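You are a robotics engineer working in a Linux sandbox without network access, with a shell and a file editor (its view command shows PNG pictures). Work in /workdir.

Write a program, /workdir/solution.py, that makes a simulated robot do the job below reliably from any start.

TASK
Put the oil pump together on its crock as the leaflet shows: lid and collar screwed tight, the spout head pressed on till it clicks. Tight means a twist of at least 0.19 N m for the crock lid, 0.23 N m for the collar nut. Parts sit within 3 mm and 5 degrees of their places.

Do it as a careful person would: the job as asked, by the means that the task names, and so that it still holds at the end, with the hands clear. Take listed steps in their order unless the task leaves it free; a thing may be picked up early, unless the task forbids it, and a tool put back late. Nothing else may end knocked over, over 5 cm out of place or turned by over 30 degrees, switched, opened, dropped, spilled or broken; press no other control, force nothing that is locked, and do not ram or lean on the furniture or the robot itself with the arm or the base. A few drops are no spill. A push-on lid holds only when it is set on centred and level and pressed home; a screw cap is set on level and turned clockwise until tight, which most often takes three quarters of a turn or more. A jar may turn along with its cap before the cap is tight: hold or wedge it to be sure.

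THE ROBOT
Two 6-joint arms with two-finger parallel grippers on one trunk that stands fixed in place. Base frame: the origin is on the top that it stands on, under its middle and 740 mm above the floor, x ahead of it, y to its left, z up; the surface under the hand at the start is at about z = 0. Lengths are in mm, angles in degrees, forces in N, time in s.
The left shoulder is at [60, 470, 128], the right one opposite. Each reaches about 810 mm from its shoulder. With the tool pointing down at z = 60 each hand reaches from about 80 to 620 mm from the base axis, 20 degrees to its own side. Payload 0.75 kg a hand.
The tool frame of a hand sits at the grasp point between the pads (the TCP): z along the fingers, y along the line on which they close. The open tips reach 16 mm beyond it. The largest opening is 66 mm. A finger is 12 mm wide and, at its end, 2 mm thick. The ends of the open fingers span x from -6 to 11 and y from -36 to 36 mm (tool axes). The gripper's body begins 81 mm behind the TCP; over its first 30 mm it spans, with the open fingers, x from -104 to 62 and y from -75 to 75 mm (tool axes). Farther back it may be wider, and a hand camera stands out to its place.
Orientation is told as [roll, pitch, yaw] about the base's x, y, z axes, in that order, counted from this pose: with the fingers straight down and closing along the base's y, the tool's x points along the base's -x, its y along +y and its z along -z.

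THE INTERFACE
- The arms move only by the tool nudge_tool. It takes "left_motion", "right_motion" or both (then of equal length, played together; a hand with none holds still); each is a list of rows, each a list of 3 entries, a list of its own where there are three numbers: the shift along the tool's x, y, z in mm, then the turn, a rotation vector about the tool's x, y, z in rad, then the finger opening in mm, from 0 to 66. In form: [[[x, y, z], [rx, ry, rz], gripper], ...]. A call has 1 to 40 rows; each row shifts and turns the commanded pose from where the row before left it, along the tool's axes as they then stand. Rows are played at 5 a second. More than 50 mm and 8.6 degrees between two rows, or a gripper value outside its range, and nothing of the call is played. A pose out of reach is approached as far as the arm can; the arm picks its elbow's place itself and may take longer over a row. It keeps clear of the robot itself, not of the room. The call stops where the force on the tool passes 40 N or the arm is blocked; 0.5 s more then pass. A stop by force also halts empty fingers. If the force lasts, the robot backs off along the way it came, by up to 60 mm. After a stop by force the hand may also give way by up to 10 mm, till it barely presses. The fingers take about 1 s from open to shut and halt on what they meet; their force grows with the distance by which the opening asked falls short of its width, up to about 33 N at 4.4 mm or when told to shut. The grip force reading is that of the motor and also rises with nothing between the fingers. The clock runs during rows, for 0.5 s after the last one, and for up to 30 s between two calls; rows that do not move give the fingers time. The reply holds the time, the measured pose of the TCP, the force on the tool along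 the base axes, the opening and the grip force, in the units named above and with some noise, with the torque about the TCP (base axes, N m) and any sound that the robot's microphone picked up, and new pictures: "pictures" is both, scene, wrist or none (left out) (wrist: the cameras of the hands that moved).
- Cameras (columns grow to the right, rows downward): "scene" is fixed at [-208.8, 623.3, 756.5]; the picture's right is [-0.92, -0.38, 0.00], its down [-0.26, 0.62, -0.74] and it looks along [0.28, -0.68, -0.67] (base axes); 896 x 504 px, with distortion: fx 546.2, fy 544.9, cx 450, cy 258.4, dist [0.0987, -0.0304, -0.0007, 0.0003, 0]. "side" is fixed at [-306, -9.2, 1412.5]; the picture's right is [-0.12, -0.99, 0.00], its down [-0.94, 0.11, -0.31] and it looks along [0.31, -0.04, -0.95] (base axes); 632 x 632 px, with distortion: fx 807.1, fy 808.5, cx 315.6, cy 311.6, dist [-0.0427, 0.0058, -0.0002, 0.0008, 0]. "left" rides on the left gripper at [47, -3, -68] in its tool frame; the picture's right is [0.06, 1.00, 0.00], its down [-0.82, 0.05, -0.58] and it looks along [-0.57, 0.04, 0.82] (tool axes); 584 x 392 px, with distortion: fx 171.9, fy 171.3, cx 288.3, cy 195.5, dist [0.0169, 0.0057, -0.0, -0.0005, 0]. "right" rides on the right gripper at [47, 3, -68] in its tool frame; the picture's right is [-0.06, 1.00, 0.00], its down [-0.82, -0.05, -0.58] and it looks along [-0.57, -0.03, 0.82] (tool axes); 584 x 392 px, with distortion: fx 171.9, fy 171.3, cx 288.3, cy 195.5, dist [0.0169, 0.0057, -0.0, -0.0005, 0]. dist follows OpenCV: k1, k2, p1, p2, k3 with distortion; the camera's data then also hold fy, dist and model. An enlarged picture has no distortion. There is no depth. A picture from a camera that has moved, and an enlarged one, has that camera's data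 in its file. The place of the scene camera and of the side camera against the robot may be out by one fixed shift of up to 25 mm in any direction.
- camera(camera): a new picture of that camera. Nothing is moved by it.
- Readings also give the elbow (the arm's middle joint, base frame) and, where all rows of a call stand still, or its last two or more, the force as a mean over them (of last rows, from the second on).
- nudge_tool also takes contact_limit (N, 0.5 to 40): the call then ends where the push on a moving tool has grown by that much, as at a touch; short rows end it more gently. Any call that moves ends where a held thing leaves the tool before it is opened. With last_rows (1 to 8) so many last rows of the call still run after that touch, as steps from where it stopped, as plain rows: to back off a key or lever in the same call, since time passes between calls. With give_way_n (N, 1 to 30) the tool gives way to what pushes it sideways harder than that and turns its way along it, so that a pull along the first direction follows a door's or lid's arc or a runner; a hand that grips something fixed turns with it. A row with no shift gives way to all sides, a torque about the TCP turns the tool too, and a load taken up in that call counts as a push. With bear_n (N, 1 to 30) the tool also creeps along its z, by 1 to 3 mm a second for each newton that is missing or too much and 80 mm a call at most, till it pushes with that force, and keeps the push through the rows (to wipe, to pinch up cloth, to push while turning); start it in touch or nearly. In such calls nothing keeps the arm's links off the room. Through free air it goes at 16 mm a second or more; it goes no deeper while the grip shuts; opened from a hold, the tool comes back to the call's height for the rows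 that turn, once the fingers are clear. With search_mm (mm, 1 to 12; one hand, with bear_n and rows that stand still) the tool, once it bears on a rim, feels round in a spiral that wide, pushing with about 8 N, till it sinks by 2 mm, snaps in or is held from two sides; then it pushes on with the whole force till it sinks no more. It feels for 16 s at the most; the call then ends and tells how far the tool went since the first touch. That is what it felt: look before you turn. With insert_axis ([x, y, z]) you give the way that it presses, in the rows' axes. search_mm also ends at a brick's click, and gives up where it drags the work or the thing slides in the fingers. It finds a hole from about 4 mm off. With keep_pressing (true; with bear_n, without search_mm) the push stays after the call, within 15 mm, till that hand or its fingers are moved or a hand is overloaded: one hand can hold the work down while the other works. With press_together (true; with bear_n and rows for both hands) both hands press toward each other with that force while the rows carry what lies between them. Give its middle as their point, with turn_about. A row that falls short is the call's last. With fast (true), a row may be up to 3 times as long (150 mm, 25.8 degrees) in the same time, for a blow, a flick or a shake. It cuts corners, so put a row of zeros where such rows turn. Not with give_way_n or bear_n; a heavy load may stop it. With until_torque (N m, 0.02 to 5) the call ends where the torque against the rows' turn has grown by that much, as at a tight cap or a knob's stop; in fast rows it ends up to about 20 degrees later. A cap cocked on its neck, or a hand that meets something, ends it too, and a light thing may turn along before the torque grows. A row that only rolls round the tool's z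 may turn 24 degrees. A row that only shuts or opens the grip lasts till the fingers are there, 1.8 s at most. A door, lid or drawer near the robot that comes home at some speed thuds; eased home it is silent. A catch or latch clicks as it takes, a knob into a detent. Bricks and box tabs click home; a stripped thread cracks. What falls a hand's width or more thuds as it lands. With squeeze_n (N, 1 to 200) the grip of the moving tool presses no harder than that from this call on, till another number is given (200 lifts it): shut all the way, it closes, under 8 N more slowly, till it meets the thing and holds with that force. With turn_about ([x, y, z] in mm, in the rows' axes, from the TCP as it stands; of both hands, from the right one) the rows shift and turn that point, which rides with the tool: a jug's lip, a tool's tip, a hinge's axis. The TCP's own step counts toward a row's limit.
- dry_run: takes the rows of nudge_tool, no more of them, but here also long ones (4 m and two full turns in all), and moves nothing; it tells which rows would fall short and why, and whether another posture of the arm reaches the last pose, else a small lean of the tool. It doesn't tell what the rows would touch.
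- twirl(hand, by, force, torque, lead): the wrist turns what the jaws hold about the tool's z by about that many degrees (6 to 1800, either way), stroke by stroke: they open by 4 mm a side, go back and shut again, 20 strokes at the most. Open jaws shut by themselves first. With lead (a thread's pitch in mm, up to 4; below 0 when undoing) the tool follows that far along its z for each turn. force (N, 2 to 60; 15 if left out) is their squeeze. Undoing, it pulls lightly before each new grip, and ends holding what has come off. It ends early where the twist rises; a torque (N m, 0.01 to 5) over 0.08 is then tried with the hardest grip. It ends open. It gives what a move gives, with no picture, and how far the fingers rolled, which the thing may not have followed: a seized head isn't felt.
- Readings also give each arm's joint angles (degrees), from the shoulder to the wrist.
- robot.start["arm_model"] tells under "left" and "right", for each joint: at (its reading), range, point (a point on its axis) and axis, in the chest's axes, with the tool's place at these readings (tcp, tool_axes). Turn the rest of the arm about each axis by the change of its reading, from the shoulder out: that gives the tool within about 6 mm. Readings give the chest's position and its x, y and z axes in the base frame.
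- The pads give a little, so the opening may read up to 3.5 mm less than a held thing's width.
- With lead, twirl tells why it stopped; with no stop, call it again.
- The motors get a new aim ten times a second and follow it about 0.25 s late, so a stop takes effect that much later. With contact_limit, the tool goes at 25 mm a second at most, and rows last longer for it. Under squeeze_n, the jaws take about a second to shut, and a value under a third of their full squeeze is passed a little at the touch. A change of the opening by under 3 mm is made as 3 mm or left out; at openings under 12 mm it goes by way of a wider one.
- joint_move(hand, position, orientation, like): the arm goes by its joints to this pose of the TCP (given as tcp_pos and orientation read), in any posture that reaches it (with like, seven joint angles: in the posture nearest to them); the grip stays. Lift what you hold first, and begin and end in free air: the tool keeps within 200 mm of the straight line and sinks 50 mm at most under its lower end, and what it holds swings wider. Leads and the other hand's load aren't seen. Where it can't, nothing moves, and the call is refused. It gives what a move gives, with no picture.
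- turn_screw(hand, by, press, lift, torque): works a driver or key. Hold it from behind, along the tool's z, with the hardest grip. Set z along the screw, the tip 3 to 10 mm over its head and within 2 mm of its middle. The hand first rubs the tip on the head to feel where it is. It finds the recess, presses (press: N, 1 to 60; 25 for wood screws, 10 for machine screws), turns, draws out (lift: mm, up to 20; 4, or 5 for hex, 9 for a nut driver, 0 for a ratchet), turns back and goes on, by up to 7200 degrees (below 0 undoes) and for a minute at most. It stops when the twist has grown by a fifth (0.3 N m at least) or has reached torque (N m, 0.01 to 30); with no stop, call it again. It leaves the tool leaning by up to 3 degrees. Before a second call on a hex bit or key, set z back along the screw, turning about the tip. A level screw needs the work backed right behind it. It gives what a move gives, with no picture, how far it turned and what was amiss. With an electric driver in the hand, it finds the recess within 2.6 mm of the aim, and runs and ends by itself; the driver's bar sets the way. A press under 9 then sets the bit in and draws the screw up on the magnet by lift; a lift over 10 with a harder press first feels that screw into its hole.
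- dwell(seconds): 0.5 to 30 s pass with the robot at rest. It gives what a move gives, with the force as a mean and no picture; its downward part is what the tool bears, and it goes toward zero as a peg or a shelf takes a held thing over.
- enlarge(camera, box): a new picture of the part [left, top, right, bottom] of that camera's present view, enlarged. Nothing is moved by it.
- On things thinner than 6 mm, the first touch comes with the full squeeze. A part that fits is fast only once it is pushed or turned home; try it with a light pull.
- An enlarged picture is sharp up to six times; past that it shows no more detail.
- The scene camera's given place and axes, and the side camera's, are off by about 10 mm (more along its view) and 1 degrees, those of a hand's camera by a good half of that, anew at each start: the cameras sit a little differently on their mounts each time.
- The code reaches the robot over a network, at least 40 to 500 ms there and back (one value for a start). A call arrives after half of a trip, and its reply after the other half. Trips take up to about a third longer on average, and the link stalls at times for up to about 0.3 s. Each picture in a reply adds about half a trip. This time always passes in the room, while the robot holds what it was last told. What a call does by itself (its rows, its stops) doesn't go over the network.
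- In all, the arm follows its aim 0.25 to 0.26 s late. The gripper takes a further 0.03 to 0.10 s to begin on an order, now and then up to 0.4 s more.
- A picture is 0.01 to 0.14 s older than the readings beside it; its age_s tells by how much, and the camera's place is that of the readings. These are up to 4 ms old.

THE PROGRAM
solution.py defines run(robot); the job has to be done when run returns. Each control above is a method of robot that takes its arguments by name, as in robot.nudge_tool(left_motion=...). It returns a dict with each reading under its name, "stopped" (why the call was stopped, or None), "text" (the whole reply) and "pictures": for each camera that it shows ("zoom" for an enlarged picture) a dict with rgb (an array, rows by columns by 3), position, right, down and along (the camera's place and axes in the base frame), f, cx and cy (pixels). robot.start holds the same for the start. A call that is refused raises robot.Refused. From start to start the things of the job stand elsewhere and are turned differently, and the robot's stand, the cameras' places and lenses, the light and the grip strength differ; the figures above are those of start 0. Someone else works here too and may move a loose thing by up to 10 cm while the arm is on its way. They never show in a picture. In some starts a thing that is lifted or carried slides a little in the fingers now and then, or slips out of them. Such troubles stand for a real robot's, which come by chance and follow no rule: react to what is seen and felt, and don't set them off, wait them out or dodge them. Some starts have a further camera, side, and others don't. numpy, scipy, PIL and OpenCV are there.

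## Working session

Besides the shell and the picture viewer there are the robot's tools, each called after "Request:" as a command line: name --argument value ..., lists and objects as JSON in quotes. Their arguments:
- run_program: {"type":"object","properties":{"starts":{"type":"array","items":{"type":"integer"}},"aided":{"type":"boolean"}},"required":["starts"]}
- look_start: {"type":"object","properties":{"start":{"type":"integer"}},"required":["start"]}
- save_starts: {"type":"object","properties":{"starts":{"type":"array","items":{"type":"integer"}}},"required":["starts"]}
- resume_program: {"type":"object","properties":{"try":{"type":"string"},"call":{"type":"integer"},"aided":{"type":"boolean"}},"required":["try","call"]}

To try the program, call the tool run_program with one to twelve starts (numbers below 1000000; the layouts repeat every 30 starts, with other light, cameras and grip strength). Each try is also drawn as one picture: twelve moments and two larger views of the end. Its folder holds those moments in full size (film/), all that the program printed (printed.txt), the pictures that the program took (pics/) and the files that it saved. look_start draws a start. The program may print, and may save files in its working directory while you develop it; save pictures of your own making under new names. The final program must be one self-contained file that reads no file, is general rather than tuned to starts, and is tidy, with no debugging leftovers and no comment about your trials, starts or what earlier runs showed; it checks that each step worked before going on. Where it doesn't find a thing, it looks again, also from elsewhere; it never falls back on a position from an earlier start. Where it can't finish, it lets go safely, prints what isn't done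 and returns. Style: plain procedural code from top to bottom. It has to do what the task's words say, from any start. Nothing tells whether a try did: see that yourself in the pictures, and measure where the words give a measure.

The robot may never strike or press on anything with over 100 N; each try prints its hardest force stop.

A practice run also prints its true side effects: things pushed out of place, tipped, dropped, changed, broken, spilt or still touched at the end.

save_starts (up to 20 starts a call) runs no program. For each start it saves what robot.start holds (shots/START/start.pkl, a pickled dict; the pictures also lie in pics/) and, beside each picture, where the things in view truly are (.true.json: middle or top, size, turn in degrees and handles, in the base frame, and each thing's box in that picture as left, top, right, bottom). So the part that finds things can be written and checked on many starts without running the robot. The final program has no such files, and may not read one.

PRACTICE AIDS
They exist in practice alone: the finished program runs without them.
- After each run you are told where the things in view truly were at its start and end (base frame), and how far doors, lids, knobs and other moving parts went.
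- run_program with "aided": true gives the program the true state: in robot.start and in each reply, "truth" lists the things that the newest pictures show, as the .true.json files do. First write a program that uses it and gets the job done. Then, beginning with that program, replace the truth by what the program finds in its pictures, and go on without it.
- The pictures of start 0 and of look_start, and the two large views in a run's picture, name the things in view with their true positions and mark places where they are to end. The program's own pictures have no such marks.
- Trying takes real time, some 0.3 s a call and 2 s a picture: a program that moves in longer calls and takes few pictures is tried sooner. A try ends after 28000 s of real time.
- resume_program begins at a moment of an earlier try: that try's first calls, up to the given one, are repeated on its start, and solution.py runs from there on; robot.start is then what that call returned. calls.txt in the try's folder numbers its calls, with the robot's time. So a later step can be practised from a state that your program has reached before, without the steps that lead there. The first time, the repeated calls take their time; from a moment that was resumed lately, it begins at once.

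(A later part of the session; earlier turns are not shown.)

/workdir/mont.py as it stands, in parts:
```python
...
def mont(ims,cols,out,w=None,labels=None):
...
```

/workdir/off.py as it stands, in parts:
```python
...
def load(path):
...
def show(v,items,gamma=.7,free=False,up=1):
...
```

```bash
cd /workdir && cat src/b_view.py src/c_shapes.py build.py dev.py
```

```text
# ---------------------------------------------------------------- pictures

def camera_pose(picture):
    return frame(picture["position"], pointing(picture["along"], picture["right"]))


def make_view(picture, arm=None):
    """A picture with its lens and, from a hand's camera, the arm's state when it was taken."""
    view = {"log": np.log(picture["rgb"].astype(np.float32) + 15), "given": camera_pose(picture), "maps": {},
            "focal": np.array([picture["f"], picture.get("fy", picture["f"])], float),
            "centre": np.array([picture["cx"], picture["cy"]], float), "dist": picture.get("dist"),
            "arm": arm, "slack": np.zeros(6)}
    if arm is not None:
        view["joints"] = joints_for(arm, view["given"] @ inverse(arm["mount"]), arm["joints"])
        view["width"] = arm["width"]
    return view


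def camera_on_tool(arm):
    return arm["mount"] @ step(arm["mount_error"])


def eye_pose(view):
    """The calibrated pose of a view's camera."""
    if view["arm"] is None:
        return view["given"] @ step(view["slack"])
    return true_tool(view["arm"], view["joints"] + view["slack"]) @ camera_on_tool(view["arm"])


def project(view, points):
    """The pixels of points that are given in the camera's frame."""
    xy = points[..., :2] / np.maximum(points[..., 2:], 1.0)
    if view["dist"] is not None:
        k1, k2, p1, p2, k3 = view["dist"]
        x, y = xy[..., 0], xy[..., 1]
        r2 = np.minimum(x * x + y * y, 2.0 if view["arm"] is None else 5.0)
        xy = xy * (1 + r2 * (k1 + r2 * (k2 + r2 * k3)))[..., None] + np.stack(
            [2 * p1 * x * y + p2 * (r2 + 2 * x * x), p1 * (r2 + 2 * y * y) + 2 * p2 * x * y], -1)
    return xy * view["focal"] + view["centre"]


def sample(image, pixels):
    """The image at these pixels; zero outside it."""
    pixels = np.clip(pixels, -9, 9999).astype(np.float32)
    grid = pixels.reshape(-1, pixels.shape[-2], 2)
    values = cv2.remap(image, grid[..., 0], grid[..., 1], cv2.INTER_LINEAR)
    return values.reshape(pixels.shape[:-1] + image.shape[2:])


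def ramp(values, low, high):
    return np.clip((values - low) / (high - low), 0, 1).astype(np.float32)


def free_map(view):
    """1 where the picture shows the room, 0 where the hand's own fingers are."""
    free = np.ones(view["log"].shape[:2], np.uint8)
    if view["arm"] is not None:
        tool = inverse(camera_on_tool(view["arm"]))
        for sign in (-1, 1):
            corners = (FINGER + [0, view["width"] / 2, 0]) * [1, sign, 1]
            pixels = project(dict(view, dist=None), carry(tool, corners))
            cv2.fillConvexPoly(free, cv2.convexHull(np.clip(pixels, -9000, 9000).astype(np.int32)), 0)
    return cv2.erode(free, np.ones((7, 7)), borderValue=0).astype(np.float32)


def colour_map(view, kind):
    """How much each pixel looks like the given kind of surface, from 0 to 1."""
    red, green, blue = np.moveaxis(layer(view, "log", 0.8), -1, 0)
    if kind == "green":
        return ramp(green - red, -0.15, 0.3) * ramp(green - blue, -0.05, 0.1)
    if kind == "blue":
        return ramp(blue - red, -0.25, 0.45) * ramp(blue - green, -0.15, 0.05)
    if kind == "red":
        return ramp(red - green, 0.35, 0.7)
    if kind == "finger":
        return 1 - ramp(np.maximum(np.maximum(red, green), blue), 3.9, 4.7)


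def layer(view, kind, blur=0.0):
    """A map that is derived from a picture, kept for further use."""
    key = (kind, round(blur, 1))
    if key not in view["maps"]:
        if blur > 0:
            view["maps"][key] = cv2.GaussianBlur(layer(view, kind), (0, 0), key[1])
        elif kind == "log":
            return view["log"]
        else:
            view["maps"][key] = free_map(view) if kind == "free" else colour_map(view, kind)
    return view["maps"][key]


# ---------------------------------------------------------------- outlines of the things

def lathe(profile, faint=()):
    """A solid of revolution from its section (radius, height); the circles in faint show no edge."""
    profile = np.array(profile, float)
    inside = np.zeros((int(profile[:, 1].max() * 4) + 9, int(profile[:, 0].max() * 4) + 5), np.uint8)
    cv2.fillPoly(inside, [np.round((profile + [0, 1]) * 64).astype(np.int32)], 1, shift=4)
    inside = cv2.erode(inside, np.ones((3, 3), np.uint8), borderType=cv2.BORDER_REPLICATE) > 0
    return {"kind": "lathe", "profile": profile, "faint": faint, "inside": inside, "cue": "log",
            "size": float(np.hypot(2 * profile[:, 0].max(), profile[:, 1].max()))}


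def hidden_by(shape, points, eye):
    """Which points lie behind or in a solid of revolution; all in the solid's frame."""
    way = unit(eye - points)
    nearest = np.maximum(-((points - [0, 0, shape["profile"][:, 1].max() / 2]) * way).sum(1) - shape["size"] / 2, 0)
    distance = nearest[:, None] + np.r_[np.arange(0.8, 6, 0.8), np.arange(6, shape["size"], 2.0)]
    ray = points[:, None] + way[:, None] * distance[..., None]
    rows, columns = shape["inside"].shape
    row = np.clip((ray[..., 2] * 4 + 4.5).astype(int), 0, rows - 1)
    column = np.clip((np.hypot(ray[..., 0], ray[..., 1]) * 4 + 0.5).astype(int), 0, columns - 1)
    return shape["inside"][row, column].any(1)


def lathe_outline(shape, eye, gap):
    """The circles and the flanks of a solid of revolution that can be seen from the eye."""
    profile, points, tangents = shape["profile"], [], []
    for index, (radius, height) in enumerate(profile):
        if radius > 0 and index not in shape["faint"]:
            around = np.linspace(0, 2 * np.pi, max(16, int(2 * np.pi * radius / gap)), endpoint=False)
            points.append(np.c_[radius * np.cos(around), radius * np.sin(around), height + 0 * around])
            tangents.append(np.c_[-np.sin(around), np.cos(around), 0 * around])
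    for (r0, z0), (r1, z1) in zip(profile[:-1], profile[1:]):
        if z1 - z0 < 2:
            continue
        cosine = (r0 + (r1 - r0) / (z1 - z0) * (eye[2] - z0)) / (np.hypot(eye[0], eye[1]) + 1e-6)
        if abs(cosine) < 1:
            count = max(1, int((z1 - z0) / gap * np.hypot(*unit(eye - [0, 0, z0])[:2])))
            for sign in (-1, 1):
                out = heading(bearing(eye) + sign * np.degrees(np.arccos(cosine)))
                along = (r1 - r0) * out + (z1 - z0) * UP
                points.append(r0 * out + z0 * UP + np.outer((np.arange(count) + 0.5) / count, along))
                tangents.append(np.tile(unit(along), (count, 1)))
    points, tangents = np.vstack(points), np.vstack(tangents)
    seen = ~hidden_by(shape, points, eye)
    return points[seen], tangents[seen]


def board_outline(shape, eye, gap):
    """A board's outline against the table, counterclockwise; its edges are rounded."""
    points, tangents = [], []
    for index in range(4):
        out, along = heading(90 * index), heading(90 * index + 90)
        half, length = shape["half"][index % 2] - BOARD_ROUNDING, shape["half"][1 - index % 2] - 6
        height = BOARD_ROUNDING if eye @ out > half else BOARD_TOP - BOARD_ROUNDING
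        middle = half * out + height * UP
        middle = middle + BOARD_ROUNDING * unit(np.cross(along, eye - middle))
        steps = np.arange(-length, length, 2 * gap)
        points.append(middle + np.outer(steps, along))
        tangents.append(np.tile(along, (len(steps), 1)))
    return np.vstack(points), np.vstack(tangents)


def outline(shape, eye, gap):
    """Points on a thing's visible edges and the edges' directions, in the thing's frame."""
    if shape["kind"] == "board":
        return board_outline(shape, eye, gap)
    return lathe_outline(shape, eye, gap)


# ---------------------------------------------------------------- fitting outlines to pictures

def edge_profiles(view, shape, seen_at, reach, hiders=()):
    """The edge strength across a thing's outline, as far as reach (mm) to either side of it."""
    eye = inverse(seen_at)[:3, 3]
    pixel = np.linalg.norm(eye) / view["focal"][0]
    points, tangents = outline(shape, eye, max(1.0, 4 * pixel, reach / 3))
    local = carry(seen_at, points)
    pixels = project(view, local)
    keep = (local[:, 2] > 15) & (sample(layer(view, "free"), pixels) > 0.99)
    for other, other_at in hiders:
        keep[keep] = ~hidden_by(other, carry(inverse(other_at), local[keep]), inverse(other_at)[:3, 3])
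    if keep.sum() < 6:
        return None
    points, tangents, local, pixels = points[keep], tangents[keep], local[keep], pixels[keep]
    motion = np.stack([project(view, local + 0.1 * axis) - pixels for axis in seen_at[:3, :3].T], 1) * 10
    along = unit(np.einsum("nk,nkj->nj", tangents, motion))
    across = np.c_[-along[:, 1], along[:, 0]]
    pull = np.einsum("nkj,nj->nk", motion, across)
    scale = np.median(np.linalg.norm(pull, axis=1))
    spacing = max(0.5, max(reach * scale, 3.0) / 12)
    offsets = np.arange(-25, 26) * spacing
    image = layer(view, shape["cue"], 2 ** np.round(np.log2(max(spacing, 1.0))) * 0.8)
    lines = pixels[:, None] + across[:, None] * offsets[:, None]
    values = sum(sample(image, lines + shift * along[:, None]) for shift in (-1.7, 0, 1.7)) / 3
    change = values[:, 2:] - values[:, :-2]
    strength = np.linalg.norm(change, axis=2) if change.ndim == 3 else np.maximum(-0.3 * change, 0)
    strength *= sample(layer(view, "free"), lines)[:, 1:-1] > 0.99
    before, peak, after = strength[:, :-2], strength[:, 1:-1], strength[:, 2:]
    is_peak = (peak > before) & (peak >= after) & (before > 0) & (after > 0)
    places = offsets[2:-2] + spacing * 0.5 * (before - after) / np.minimum(before - 2 * peak + after, -1e-9) * is_peak
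    return {"jacobian": np.c_[np.radians(np.cross(points, pull)), pull], "places": places, "pixels": pixels,
            "worth": is_peak * peak ** 2 / (peak ** 2 + 0.035 ** 2), "spread": max(reach * scale, 1.2),
            "noise": max(0.5, 0.15 * scale, 0.2 * reach * scale), "points": points, "across": across}


def nearest_edges(edges, moved, spread):
    """For each outline point, the place and the weight of the edge that suits it best."""
    weights = edges["worth"] * np.exp(-0.5 * ((edges["places"] - moved[:, None]) / spread) ** 2)
    rows, best = np.arange(len(moved)), weights.argmax(1)
    return edges["places"][rows, best], weights[rows, best]


def fit_edges(pairs, place, deviations, reaches, values=None):
    """Finds the values with which the things' outlines lie on the pictures' edges.

    pairs lists (view, shape, hiders), and place(values) gives each shape's pose in its view's
    camera. The values are drawn toward zero by their standard deviations. Returns the values
    and, for each pair, the share of the outline that found an edge and the count of its points."""
    deviations = np.asarray(deviations, float)
    values = np.zeros(len(deviations)) if values is None else values.copy()
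    for reach in reaches:
        poses = place(values)
        back = [inverse(pose) for pose in poses]
        slopes = np.zeros((len(pairs), 6, len(values)))
        for index in range(len(values)):
            moved = np.array(back) @ np.array(place(values + 1e-3 * (np.arange(len(values)) == index)))
            slopes[:, :3, index] = np.degrees(moved[:, [2, 0, 1], [1, 2, 0]]) * 1e3
            slopes[:, 3:, index] = moved[:, :3, 3] * 1e3
        found = [edge_profiles(view, shape, pose, reach, hiders) for (view, shape, hiders), pose in zip(pairs, poses)]
        change, support = np.zeros(len(values)), np.zeros((len(pairs), 2))
        for narrowing in (1.0, 0.85, 0.7, 0.6, 0.5, 0.5):
            matrix, vector = np.diag(deviations ** -2), -values / deviations ** 2
            for index, (edges, slope) in enumerate(zip(found, slopes)):
                if edges is not None:
                    jacobian = edges["jacobian"]
                    places, weights = nearest_edges(edges, jacobian @ (slope @ change), edges["spread"] * narrowing)
                    support[index] = weights.mean(), len(weights)
                    weighted = jacobian.T * weights / edges["noise"] ** 2
                    matrix += slope.T @ (weighted @ jacobian) @ slope
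                    vector += slope.T @ (weighted @ places)
            change = np.linalg.solve(matrix, vector)
        values += change
    place(values)
    return values, support


# ---------------------------------------------------------------- the things and the gripper

BOARD_TOP, BOARD_ROUNDING = 8.0, 1.5
FINGER = np.array([[7, -0.5, 17], [7, 3, 17], [-7, -0.5, 17], [-12, -0.5, -45], [18, 60, -40], [-12, 60, -60]], float)
SHAPES = {
    "blue": {"kind": "board", "half": (130, 100), "cue": "blue"},
    "green": {"kind": "board", "half": (120, 90), "cue": "green"},
    "crock": lathe([(0,0),(54,0),(54,3),(58,6),(58,88),(54,93),(46,96),(46,106.5),(44.5,108),(40,108),(40,90),(50,80),(50,10),(0,10)], (1,2,11,12)),
}
import glob
open('/workdir/lib.py','w').write(''.join(open(f).read() for f in sorted(glob.glob('/workdir/src/*.py'))))
import numpy as np, pickle, os, time, cv2
from scipy.spatial.transform import Rotation as Rot
R0=np.diag([-1.,1,-1])
def ori(rpy): return Rot.from_euler('xyz',rpy,degrees=True).as_matrix()@R0
def pose(r,h): return np.array(r[h+'_tcp_pos'],float), ori(r[h+'_orientation'])
def rows_to(p0,Ra,p1,Rb,g,step=35,rstep=8):
    rv=Rot.from_matrix(Ra.T@Rb).as_rotvec()
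    n=int(max(1,np.ceil(np.linalg.norm(p1-p0)/step),np.ceil(np.degrees(np.linalg.norm(rv))/rstep)))
    rows=[];R=Ra
    for i in range(n):
        rows.append([(R.T@(p1-p0)/n).tolist(),(rv/n).tolist(),g]); R=R@Rot.from_rotvec(rv/n).as_matrix()
    return rows
def camR(c): return np.array([c['right'],c['down'],c['along']],float)
def proj(c,P,R=None,pos=None):
    R=camR(c) if R is None else R; pos=np.array(c['position']) if pos is None else pos
    q=(np.asarray(P,float)-pos)@R.T
    x,y=q[...,0]/q[...,2],q[...,1]/q[...,2]
    if c.get('dist') is not None:
        k1,k2,p1,p2,k3=c['dist']; r2=x*x+y*y; s=1+k1*r2+k2*r2*r2+k3*r2**3
        x,y=x*s+2*p1*x*y+p2*(r2+2*x*x),y*s+p1*(r2+2*y*y)+2*p2*x*y
    return np.stack([c['f']*x+c['cx'],c.get('fy',c['f'])*y+c['cy']],-1)
class Bot:
    def __init__(s,robot):
        s.robot=robot; s.r=robot.start; s.log=[('start',s.r)]
        s.cmd={h:pose(s.r,h) for h in('left','right')}; s.g={h:66 for h in s.cmd}
        s.truth={t['name']:t for t in s.r.get('truth',[])}
        s.cam=dict(s.r['pictures'])
    def note(s,tag,r):
        s.log.append((tag,r))
        if 'left_tcp_pos' in r: s.r=r
        for t in r.get('truth',[]) or []: s.truth[t['name']]=t
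        for k,v in (r.get('pictures') or {}).items():
            if k!='zoom': s.cam[k]=v
        return r
    def go(s,h,p,R,g=None,pic='none',still=2,step=35,say=False,**kw):
        p=np.array(p,float);R=np.array(R,float); R=ori(R) if R.ndim==1 else R
        if g is not None: s.g[h]=g
        rows=rows_to(*s.cmd[h],p,R,s.g[h],step)+[[[0,0,0],[0,0,0],s.g[h]]]*still
        r=s.note(h,s.robot.nudge_tool(**{h+'_motion':rows},pictures=pic,**kw))
        s.cmd[h]=(p,R)
        if say or r['stopped']: print(h,p.round(1),'->',r[h+'_tcp_pos'],r[h+'_orientation'],r[h+'_force'],r[h+'_gripper_width'],r['stopped'],r['clock'])
        return r
    def zoom(s,cam,box): return s.note('zoom_'+cam,s.robot.enlarge(camera=cam,box=[int(b) for b in box]))
    def zoom_at(s,cam,P,z):
        c=s.cam[cam];u=proj(c,P);H,W=c['rgb'].shape[:2];w,h=W/z,H/z
        x=np.clip(u[0]-w/2,0,W-w);y=np.clip(u[1]-h/2,0,H-h)
        return s.zoom(cam,[x,y,x+w,y+h])
    def save(s): pickle.dump(s.log,open('log.pkl','wb'))
```

```bash
cd /workdir && cat off.py t.py t2.py t3.py solution.py
```

```text
import build,pickle,time
from lib import *
from mont import mont
np.set_printoptions(suppress=True,linewidth=200,precision=2)
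NAMES={'crock lid':'lid','collar nut':'collar','spout head':'spout','pump barrel':'barrel','valve ball':'ball','pump spring':'spring','piston rod':'rod','stoneware crock':'crock','blue drying board':'blue','green drying board':'green'}
def load(path):
    log=pickle.load(open(path,'rb')); st=log[0][1]
    arms={h:make_arm(st,h) for h in SIDE}; views=[]; T={}
    for tag,r in log:
        for t in r.get('truth',[]): T[NAMES.get(t['name'],t['name'])]=t
        if 'left_tcp_pos' in r:
            for a in arms.values(): note_readings(a,r)
        z=(r.get('pictures') or {}).get('zoom')
        if z is not None:
            h=min(arms,key=lambda h:np.linalg.norm(arms[h]['read'][:3,3]-z['position']))
            v=make_view(z,arms[h]); v['tag']=NAMES.get(tag[5:],'zoom'); views.append(v)
    return st,arms,views,T
def show(v,items,gamma=.7,free=False,up=1):
    im=(255*(np.clip(np.exp(v['log'])-15,0,255)/255)**gamma).astype(np.uint8)[...,::-1].copy()
    if free: im[layer(v,'free')<.5,2]=160
    if up!=1: im=cv2.resize(im,None,fx=up,fy=up,interpolation=cv2.INTER_CUBIC)
    for sh,pose in items:
        A=inverse(eye_pose(v))@pose; eye=inverse(A)[:3,3]
        P=outline(sh,eye,max(.5,6/up*np.linalg.norm(eye)/v['focal'][0]))[0]
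        L=carry(A,P)
        for u in (project(v,L[L[:,2]>10])+.5)*up-.5:
            if np.abs(u).max()<5000: cv2.circle(im,tuple(np.round(u*16).astype(int)),12,(255,0,255),-1,cv2.LINE_AA,4)
    return im
def tpose(t,name):
    if name in('blue','green'): return frame(np.r_[t['centre'][:2],0],turn([0,0,t['yaw']+90]))
    return frame(np.r_[t['centre'][:2],t['foot_top_z'][0]])
def free_fit(v,items,reaches,sd=(1,1,1,4,4,4),about=None):
    """free correction of one view against known things; returns camera pose"""
    E=v.get('E',eye_pose(v)); c=frame(about) if about is not None else frame(E[:3,3]+200*E[:3,2])
    def place(x):
        place.E=c@step(x)@inverse(c)@E; e=inverse(place.E); return [e@p for s,p in items]
    x,sup=fit_edges([(v,s,()) for s,p in items],place,sd,reaches)
    v['E']=place.E; return x,sup
def pin(v):
    w=dict(v); w['maps']=dict(v['maps']); w['maps'][('free',0.0)]=layer(v,'free'); w['arm']=None; w['given']=v.get('E',eye_pose(v)); w['slack']=np.zeros(6); return w
def rzmap(items,shape,rr,zz):
    acc=np.zeros((len(zz),len(rr)));cnt=acc+1e-6
    a=np.linspace(0,2*np.pi,72,endpoint=False);c,s=np.cos(a),np.sin(a)
    for v,pose in items:
        A=inverse(v['E'])@pose; eye=inverse(A)[:3,3]; img=layer(v,'log',.8); fr=layer(v,'free')
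        Rr,Z=np.meshgrid(rr,zz); P=np.stack([Rr[...,None]*c,Rr[...,None]*s,Z[...,None]+0*c],-1)
        u=project(v,carry(A,P)); t=unit(project(v,carry(A,P+.1*np.c_[-s,c,0*c]))-u); n=np.stack([-t[...,1],t[...,0]],-1)
        g=np.linalg.norm(sample(img,u+.5*n)-sample(img,u-.5*n),axis=-1); ok=sample(fr,u)>.99
        acc+=(g**2/(g**2+.04**2)*ok).sum(-1); cnt+=ok.sum(-1)
    return acc/cnt
def rzshow(m,shape,rr,zz,k):
    im=cv2.applyColorMap((255*np.clip((m-np.percentile(m,5))/(m.max()-np.percentile(m,5)),0,1)).astype(np.uint8),cv2.COLORMAP_INFERNO)
    d=rr[1]-rr[0]; im=cv2.resize(im,None,fx=k*d,fy=k*d,interpolation=cv2.INTER_LINEAR)[::-1].copy()
    f=lambda r,z:(int((r-rr[0]+d/2)*k),int((zz[-1]+d/2-z)*k))
    pr=shape['profile']
    for p,q in zip(pr[:-1],pr[1:]): cv2.line(im,f(*p),f(*q),(0,255,0),1)
    for r in range(int(rr[0]),int(rr[-1])+1):
        if r%5==0: cv2.putText(im,str(r),(f(r,0)[0]-8,im.shape[0]-10),0,.4,(255,255,255)); cv2.line(im,(f(r,0)[0],im.shape[0]-7),(f(r,0)[0],im.shape[0]),(255,255,255))
    for z in range(int(zz[0]),int(zz[-1])+1):
        if z%5==0: cv2.putText(im,str(z),(8,f(0,z)[1]+4),0,.4,(255,255,255)); cv2.line(im,(0,f(0,z)[1]),(7,f(0,z)[1]),(255,255,255))
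    return im
def refit_profile(items,shape,fixed,reach=1.0,prior=.5):
    """joint fit of poses and profile; items (view,pose); fixed: list of (vertex,0|1)"""
    pr=shape['profile'].copy(); n=len(pr); S=np.eye(2*n)/prior**2; b=np.zeros(2*n); rec=[]
    for i,j in fixed: S[2*i+j,2*i+j]+=1e9
    cnt=np.zeros((n,2))
    for v,pose in items:
        e=edge_profiles(v,shape,inverse(v['E'])@pose,reach)
        if e is None: continue
        d,w=nearest_edges(e,np.zeros(len(e['points'])),e['spread']*.6); w0=w.copy(); w=w/e['noise']**2
        P=e['points']; r=np.hypot(P[:,0],P[:,1]); J=e['jacobian']; Jr=(J[:,3]*P[:,0]+J[:,4]*P[:,1])/r; Jz=J[:,5]
        B=np.zeros((len(P),2*n))
        for k in range(len(P)):
            q=np.array([r[k],P[k,2]]); dv=np.linalg.norm(pr-q,axis=1)
            if dv.min()<1e-4: i=dv.argmin(); B[k,2*i:2*i+2]=Jr[k],Jz[k]; cnt[i]+=w0[k],1
            else:
                sg=pr[1:]-pr[:-1]; t=np.clip(((q-pr[:-1])*sg).sum(1)/(sg*sg).sum(1),0,1); i=np.linalg.norm(pr[:-1]+t[:,None]*sg-q,axis=1).argmin()
                B[k,2*i]=Jr[k]*(1-t[i]);B[k,2*i+2]=Jr[k]*t[i]
        H=(J.T*w)@J+np.diag(1/np.array([.15,.15,.01,1,1,1])**2); C=(J.T*w)@B; g=(J.T*w)@d; Hi=np.linalg.inv(H)
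        S+=(B.T*w)@B-C.T@Hi@C; b+=(B.T*w)@d-C.T@Hi@g; rec.append((v,pose,Hi,C,g))
    x=np.linalg.solve(S,b)
    for v,pose,Hi,C,g in rec: v['E']=pose@inverse(step(Hi@(g-C@x)))@inverse(pose)@v['E']
    return lathe(pr+x.reshape(-1,2),shape['faint']),cnt[:,0]/np.maximum(cnt[:,1],1)
from off import *
import sys
s=int(sys.argv[1])
st,arms,views,T=load(f'runs/005_start{s}/log.pkl')
for h,a in arms.items():
    print(h,a['links'],a['crook'],a['bias'],a['joints'],step_of(inverse(a['read'])@true_tool(a)))
V=[v for v in views if v['tag']=='zoom' and v['focal'][0]<420]
W={n:tpose(T[n],n) for n in('blue','green','crock')}
def run(names,reaches,x,slack):
    pairs=[(v,SHAPES[n],()) for v in V for n in names]
    def place(x):
        for i,a in enumerate(arms.values()): a['offsets'],a['mount_error']=x[12*i:12*i+6],x[12*i+6:12*i+12]
        P={n:W[n]@step([0,0,x[24+3*i],x[25+3*i],x[26+3*i],0]) for i,n in enumerate(W)}
        if slack:
            for i,v in enumerate(V): v['slack']=x[33+6*i:39+6*i]
        place.P=P
        E=[inverse(eye_pose(v)) for v in V]
        return [e@P[n] for e in E for n in names]
    sd=np.r_[np.tile(np.r_[.5,.7,.7,2.5,1.5,2.5,[.5]*3,[5]*3],2),[3,10,10]*3,np.tile([.1,.1,.15,.4,.4,.4],len(V)) if slack else []]
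    x=np.r_[x,np.zeros(len(sd)-len(x))]
    x,sup=fit_edges(pairs,place,sd,reaches,x)
    print(x[:12],x[12:24],x[24:33],'\n',sup[:,0][sup[:,1]>0])
    return x,place.P
t=time.time()
x,P=run(['blue','green'],[30,20,12,8,5,3,2,1],np.zeros(33),False)
x,P=run(['blue','green','crock'],[3,2,1,.7],x,False)
x,P=run(['blue','green','crock'],[2,1,.7,.5],x,True)
print(x[33:].reshape(-1,6).std(0),time.time()-t)
mont([show(v,[(SHAPES[n],P[n]) for n in P],free=True) for v in V[8:]],3,'v/a.png')
pickle.dump(x,open(f'cal{s}.pkl','wb'))
from off import *
items=[]
sh=lathe([(0,0),(54,0),(54,3),(58,6),(58,88),(54,93),(46,96),(46,106.5),(44.5,108),(40,108),(40,90),(50,80),(50,10),(0,10)], (1,2,3,5,6,7,10,11,12))
ALL={}
for s in(1,6,15,17):
    st,arms,views,T=load(f'runs/005_start{s}/log.pkl')
    V=[v for v in views if v['tag']=='zoom' and v['focal'][0]<420]
    W={n:tpose(T[n],n) for n in('blue','green','crock')}
    pairs=[(v,SHAPES[n],()) for v in V for n in ('blue','green')]
    def place(x):
        for i,a in enumerate(arms.values()): a['offsets'],a['mount_error']=x[12*i:12*i+6],x[12*i+6:12*i+12]
        return [inverse(eye_pose(v))@W[n] for v in V for n in ('blue','green')]
    x,sup=fit_edges(pairs,place,np.tile(np.r_[.5,.7,.7,2.5,1.5,2.5,[.5]*3,[5]*3],2),[30,20,12,8,5,3,2,1])
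    print(s,x)
    for v in V:
        x,sup=free_fit(v,[(SHAPES[n],W[n]) for n in ('blue','green')],[5,3,2,1,.7],(.3,.3,.3,2,2,2))
        e=edge_profiles(v,sh,inverse(v['E'])@W['crock'],1)
        if e is not None and len(e['points'])>150:
            w=pin(v); x,sup=free_fit(w,[(sh,W['crock'])],[4,3,2,1],(.1,.1,.1,2,2,2),W['crock'][:3,3]+[0,0,100]); items.append((w,W['crock']))
    ALL[s]=(arms,views,T)
for s in(7,12):
    log=pickle.load(open(f'runs/004_start{s}/log.pkl','rb')); T={NAMES.get(t['name']):t for t in log[0][1]['truth']}
    v=make_view(log[0][1]['pictures']['scene']); x,sup=free_fit(v,[(SHAPES[n],tpose(T[n],n)) for n in('blue','green')],[30,20,12,8,5,3,2,1],(1,1,1,20,20,20),[167,0,0]); print(x,sup)
    w=make_view(log[-1][1]['pictures']['zoom']); w['E']=v['E']; P=tpose(T['crock'],'crock')
    print(free_fit(w,[(sh,P)],[4,3,2,1],(.1,.1,.1,2,2,2),P[:3,3])); items+= [(w,P)]*5
    ALL[s]=v['E']
pickle.dump((ALL,items),open('all.pkl','wb'))
rr,zz=np.arange(30,64,.25),np.arange(75,114,.25)
cv2.imwrite('v/a.png',rzshow(rzmap(items,sh,rr,zz),sh,rr,zz,20))
from off import *
ALL,items=pickle.load(open('all.pkl','rb'))
sh=lathe([(0,0),(54,0),(54,3),(58,6),(58,82),(55.3,89),(46.3,93),(46.3,106),(44.4,108),(40,108),(39.5,89.5),(50,80),(50,10),(0,10)], (1,2,11,12))
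for w,P in items: free_fit(w,[(sh,P)],[3,2,1],(.1,.1,.1,2,2,2),P[:3,3]+[0,0,100])
for it in range(8): sh,c=refit_profile(items,sh,[(3,0),(4,0),(8,1),(9,1),(0,0),(13,0)],1 if it<4 else .6)
print('crock',np.c_[sh['profile'],c].round(2).tolist())
ims=[]
PR={'lid':([(47,0),(51,0),(51,14.5),(50,16),(27,16),(27,32),(21,32),(21,45),(20,46),(17,46),(17,36),(17,12),(47,12)],(0,11,12),[(1,0),(1,1),(8,1),(9,1)]),
'collar':([(21,0),(25.3,0),(25.3,19),(24.8,22.5),(8,22.5),(6.7,21),(6.7,18),(21,18)],(0,7),[(1,0),(1,1),(3,1),(4,1)]),
'barrel':([(0,0),(12,0),(15,4),(15,113),(20,113),(20,120),(14.5,120),(13,117),(13,10),(0,10)],(8,),[(1,1),(5,0),(4,0),(5,1),(6,1)]),
'spout':([(0,0),(18,0),(18,12),(22,18),(22,29),(18,33),(0,33)],(),[(1,1),(4,0),(5,1)]),
'rod':([(0,0),(12,0),(12,13),(6,13),(6,94),(5,95),(0,95)],(1,),[(1,0),(2,0),(5,1)])}
names=['barrel','ball','spring','rod','lid','collar','spout','crock']
for n,(pr,faint,fixed) in PR.items():
    sh=lathe(pr,faint); items=[]
    for s in(1,6,15,17):
        arms,views,T=ALL[s]
        if T[n]['tilt']: continue
        P=tpose(T[n],n)
        if n=='spout': P=P@frame(-30*heading(T[n]['yaw']-90)*0)
        for v in views:
            if v['tag']==n or 'E' in v:
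                w=pin(v); w['E']=w['given']; e=edge_profiles(w,sh,inverse(w['E'])@P,1)
                if e is None or not (0<project(w,carry(inverse(w['E']),P[:3,3]+[0,0,10]))[1]<300): continue
                x,sup=free_fit(w,[(sh,P)],[5,4,3,2,1] if v['tag']==n else [3,2,1],(.1,.1,.1,2,2,1),P[:3,3])
                if sup[0,0]>.35: items+=[(w,P)]*(2 if v['tag']==n else 1)
                if v['tag']==n: print(n,s,x[3:],sup[0])
    for s in(7,12):
        log=pickle.load(open(f'runs/004_start{s}/log.pkl','rb')); T={NAMES.get(t['name']):t for t in log[0][1]['truth']}
        if T[n]['tilt']: continue
        w=make_view(log[3+names.index(n)][1]['pictures']['zoom']); w['E']=ALL[s]; P=tpose(T[n],n)
        x,sup=free_fit(w,[(sh,P)],[4,3,2,1],(.1,.1,.1,2,2,2),P[:3,3]); items+= [(w,P)]*3
    for it in range(8): sh,c=refit_profile(items,sh,fixed,1 if it<4 else .6)
    print(n,len(items),np.c_[sh['profile'],c].round(2).tolist())
    pr=sh['profile']; rr=np.arange(2,pr[:,0].max()+4,.25); zz=np.arange(max(-3,pr[:,1].max()-50),pr[:,1].max()+4,.25)
    ims.append(rzshow(rzmap(items,sh,rr,zz),sh,rr,zz,12))
H=max(i.shape[0] for i in ims)
cv2.imwrite('v/a.png',np.hstack([np.pad(i,((0,H-i.shape[0]),(0,4),(0,0))) for i in ims]))
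import sys; sys.path.insert(0,'/workdir')
from dev import *
def run(robot):
    b=Bot(robot)
    T=dict(b.truth)
    S={'left':1,'right':-1}
    def both(p,rpy):
        A={h:(np.array([p[0],s*p[1],p[2]],float),ori([s*rpy[0],rpy[1],s*rpy[2]])) for h,s in S.items()}
        rows={h:rows_to(*b.cmd[h],*A[h],66) for h in S}; n=max(map(len,rows.values()))+2
        r=b.note('both',robot.nudge_tool(pictures='wrist',**{h+'_motion':rows[h]+[[[0,0,0],[0,0,0],66]]*(n-len(rows[h])) for h in S}))
        b.cmd.update(A)
        if r['stopped']: print(r['text'])
    both([260,200,290],[0,0,0])
    for p,rpy in [([190,260,270],[0,0,0]),([170,330,250],[0,0,-90]),([170,200,250],[0,0,-90]),([120,220,250],[0,0,-150]),([170,170,250],[0,-20,0]),([160,220,250],[25,0,-45]),([170,200,250],[0,20,-60])]:
        both(p,rpy)
        for h in S: b.zoom(h,[120,0,464,230])
    both([200,300,260],[0,0,-60])
    for h,s in S.items():
        for p,rpy in [([180,0,260],[0,0,-75]),([190,0,200],[0,0,-10]),([170,0,200],[0,0,-120])]:
            b.go(h,[p[0],p[1]-20,p[2]],[s*rpy[0],rpy[1],s*rpy[2]],pic='wrist')
            b.zoom(h,[150,0,434,190])
        b.go(h,[170,s*230,220],[0,0,-s*60])
        b.zoom(h,[200,115,380,235])
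        b.go(h,[170,s*230,220],[0,0,-s*60],g=20,still=6)
        b.zoom(h,[230,125,350,205])
        b.go(h,[170,s*230,220],[0,0,-s*60],g=66,still=3)
        for n in (['pump barrel','valve ball','pump spring','piston rod'] if h=='right' else ['crock lid','collar nut','spout head']):
            c=np.array(T[n]['centre']); top=T[n]['foot_top_z'][1]
            yaw=np.degrees(np.arctan2(c[1]-s*470,c[0]-60))
            b.go(h,[c[0],c[1],220],[0,0,yaw])
            for dz,dy in((max(top+55,100),0),(max(top+90,150),50*s)):
                b.go(h,[c[0],c[1],dz],[0,0,yaw+dy],pic='wrist')
                big={'crock lid':2.2,'pump barrel':2.5,'spout head':2.5,'piston rod':3}.get(n,4)
                b.zoom_at(h,c,big); b.log[-1]=('part_'+n,b.log[-1][1])
            b.go(h,[c[0],c[1],220],[0,0,yaw])
        b.go(h,[200,s*300,260],[0,0,-s*60])
    b.save()
```

```bash
cd /workdir && python - <<'E'
s=open('src/b_view.py').read()
s=s.replace('''    grid = pixels.reshape(-1, pixels.shape[-2], 2)
    values = cv2.remap(image, grid[..., 0], grid[..., 1], cv2.INTER_LINEAR)
    return values.reshape(pixels.shape[:-1] + image.shape[2:])''','''    count = pixels.size // 2
    grid = np.pad(pixels.reshape(-1, 2), ((0, 256 - count % 256), (0, 0))).reshape(-1, 256, 2)
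    values = cv2.remap(image, grid, None, cv2.INTER_LINEAR).reshape((-1,) + image.shape[2:])
    return values[:count].reshape(pixels.shape[:-1] + image.shape[2:])''')
open('src/b_view.py','w').write(s)
E
time python t3.py
```

```text
crock [[0.0, 0.0, 0.0], [54.0, 0.0, 0.0], [54.0, 3.0, 0.0], [58.0, 5.05, 0.54], [58.0, 81.97, 0.52], [55.16, 89.21, 0.53], [45.75, 92.77, 0.38], [46.17, 106.02, 0.48], [44.22, 108.0, 0.52], [39.95, 108.0, 0.53], [39.04, 89.54, 0.68], [50.0, 80.0, 0.0], [50.0, 10.0, 0.0], [0.0, 10.0, 0.0]]
lid 1 [-1.77  2.59 -4.29] [  0.7 697. ]
lid 1 [-1.63  1.65 -3.63] [  0.64 603.  ]
lid 15 [-0.52  0.49 -3.34] [  0.7 738. ]
lid 15 [-1.01  1.08 -3.57] [  0.72 636.  ]
lid 17 [-1.62  2.29 -3.83] [  0.72 705.  ]
lid 17 [-1.6   1.97 -3.25] [  0.75 612.  ]
lid 38 [[47.0, 0.0, 0.0], [51.0, 0.0, 0.61], [51.54, 14.36, 0.67], [50.95, 17.33, 0.83], [27.24, 18.07, 0.75], [26.84, 33.04, 0.6], [20.41, 32.3, 0.65], [20.59, 44.9, 0.64], [19.61, 46.0, 0.67], [17.41, 46.0, 0.71], [17.78, 35.95, 0.37], [17.0, 12.0, 0.0], [47.0, 12.0, 0.0]]
collar 1 [-1.03  1.04 -1.78] [  0.85 393.  ]
collar 1 [-0.42  0.02 -1.67] [  0.83 332.  ]
collar 6 [-2.54 -0.59 -2.01] [  0.91 419.  ]
collar 6 [-1.93 -0.66 -3.04] [  0.88 339.  ]
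collar 17 [-1.42  1.13 -1.66] [  0.9 420. ]
collar 17 [-1.18  0.63 -1.97] [  0.86 349.  ]
collar 40 [[21.0, 0.0, 0.0], [25.3, 0.0, 0.61], [25.14, 18.64, 0.68], [25.17, 22.5, 0.84], [8.21, 22.5, 0.66], [6.61, 20.74, 0.78], [6.65, 18.72, 0.81], [21.0, 18.0, 0.0]]
barrel 1 [ 0.02  0.6  -1.57] [  0.59 173.  ]
barrel 1 [ 0.15  0.32 -1.73] [  0.6 153. ]
barrel 15 [ 1.56  3.62 -0.3 ] [  0.61 178.  ]
barrel 15 [1.61 3.19 0.16] [  0.64 158.  ]
barrel 23 [[0.0, 0.0, 0.0], [12.63, 0.0, 0.69], [15.56, 3.98, 0.81], [15.66, 113.0, 0.0], [20.0, 112.37, 0.51], [20.0, 120.0, 0.82], [13.7, 120.0, 0.54], [12.31, 114.13, 0.55], [13.0, 10.0, 0.0], [0.0, 10.0, 0.0]]
spout 6 [ 3.3   3.68 -0.87] [  0.19 181.  ]
spout 6 [ 4.92 -2.87  0.32] [  0.16 145.  ]
spout 17 [-7.18 -2.33  7.76] [  0.27 185.  ]
spout 17 [-1.57 -5.38  3.21] [  0.22 152.  ]
spout 6 [[0.0, 0.0, 0.0], [18.28, 0.0, 0.25], [17.76, 11.95, 0.21], [21.92, 17.93, 0.22], [22.0, 28.95, 0.15], [18.01, 33.0, 0.15], [0.0, 33.0, 0.0]]
rod 1 [ 0.17 -1.26 -0.03] [  0.78 102.  ]
rod 1 [-0.18 -0.95  1.08] [ 0.75 89.  ]
rod 6 [ 0.41  0.55 -2.49] [  0.75 103.  ]
rod 6 [-1.04 -0.17  0.91] [ 0.81 89.  ]
rod 15 [ 1.1  -1.53  1.48] [  0.78 107.  ]
rod 15 [ 0.56 -1.24  2.26] [ 0.79 93.  ]
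rod 17 [ 1.35 -1.84  1.74] [  0.82 107.  ]
rod 17 [ 0.71 -1.43  1.33] [ 0.81 93.  ]
rod 45 [[0.0, 0.0, 0.0], [12.0, 0.0, 0.0], [12.0, 10.98, 0.9], [5.85, 10.74, 0.66], [6.08, 91.98, 0.56], [4.5, 95.0, 0.83], [0.0, 95.0, 0.0]]
real	0m50.654s
user	0m49.270s
sys	0m4.542s
```

View /workdir/start0/pics/000_scene.png

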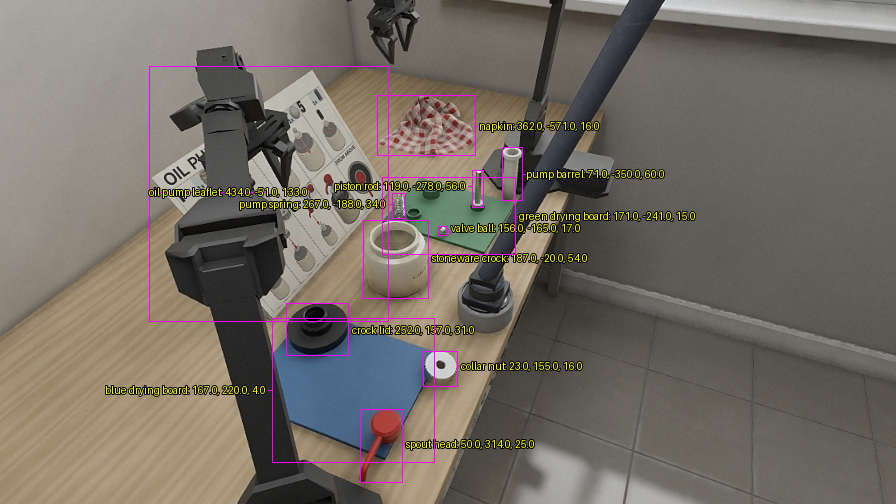

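View /workdir/v/a.png

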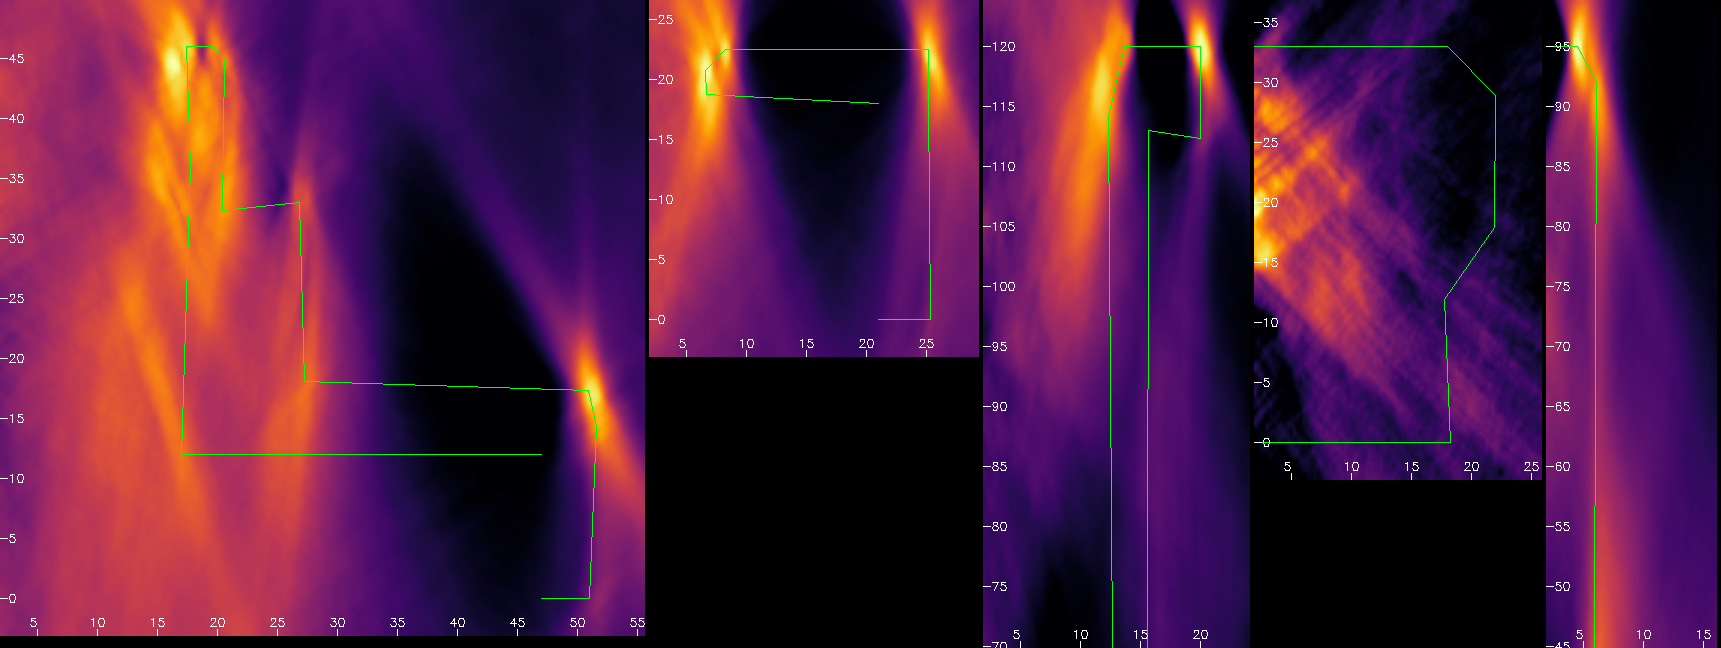

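```bash
cd /workdir && cat mont.py && cat > t4.py <<'E'
from off import *
ims=[]
for s in (1,6,15,17):
    st,arms,views,T=load(f'runs/005_start{s}/log.pkl')
    for v in views:
        if v['tag'] in('spout',): ims.append(show(v,[]))
mont(ims,3,'v/b.png')
st,arms,views,T=load(f'runs/005_start1/log.pkl')
print([(v['tag'],round(v['focal'][0]),v['width']) for v in views])
ims=[show(v,[],gamma=.45) for v in views if v['tag']=='zoom' and v['focal'][0]>420]
st,arms,views,T=load(f'runs/005_start6/log.pkl')
ims+=[show(v,[],gamma=.45) for v in views if v['tag']=='zoom' and v['focal'][0]>420]
mont(ims,3,'v/c.png')
E
python t4.py
```

```text
import sys,cv2,numpy as np
def mont(ims,cols,out,w=None,labels=None):
    ims=[cv2.imread(i) if isinstance(i,str) else i for i in ims]
    w=w or ims[0].shape[1]
    ims=[cv2.resize(i,(w,int(i.shape[0]*w/i.shape[1])),interpolation=cv2.INTER_AREA) for i in ims]
    h=max(i.shape[0] for i in ims)
    rows=-(-len(ims)//cols)
    o=np.zeros((rows*h,cols*w,3),np.uint8)
    for k,i in enumerate(ims):
        y,x=k//cols*h,k%cols*w
        o[y:y+i.shape[0],x:x+w]=i
        if labels: cv2.putText(o,str(labels[k]),(x+4,y+16),0,.5,(0,255,255),1)
    cv2.imwrite(out,o)
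if __name__=='__main__':
    f=sys.argv[4:]
    mont(f,int(sys.argv[1]),sys.argv[3],int(sys.argv[2]),[x.split('/')[-1] for x in f])
[('zoom', 298, 65.9), ('zoom', 298, 65.9), ('zoom', 298, 65.9), ('zoom', 298, 65.9), ('zoom', 298, 65.9), ('zoom', 298, 65.9), ('zoom', 298, 65.9), ('zoom', 298, 65.9), ('zoom', 298, 65.9), ('zoom', 298, 65.9), ('zoom', 298, 65.9), ('zoom', 298, 65.9), ('zoom', 298, 65.9), ('zoom', 298, 65.9), ('zoom', 358, 65.9), ('zoom', 358, 65.9), ('zoom', 358, 65.9), ('zoom', 561, 65.9), ('zoom', 838, 20.5), ('lid', 381, 65.9), ('lid', 382, 65.9), ('collar', 690, 65.9), ('collar', 690, 65.9), ('spout', 432, 65.9), ('spout', 433, 65.9), ('zoom', 358, 65.9), ('zoom', 358, 65.9), ('zoom', 358, 65.9), ('zoom', 561, 65.9), ('zoom', 838, 20.5), ('barrel', 432, 65.9), ('barrel', 434, 65.9), ('ball', 690, 65.9), ('ball', 690, 65.9), ('spring', 690, 65.9), ('spring', 690, 65.9), ('rod', 518, 65.9), ('rod', 518, 65.9)]
```

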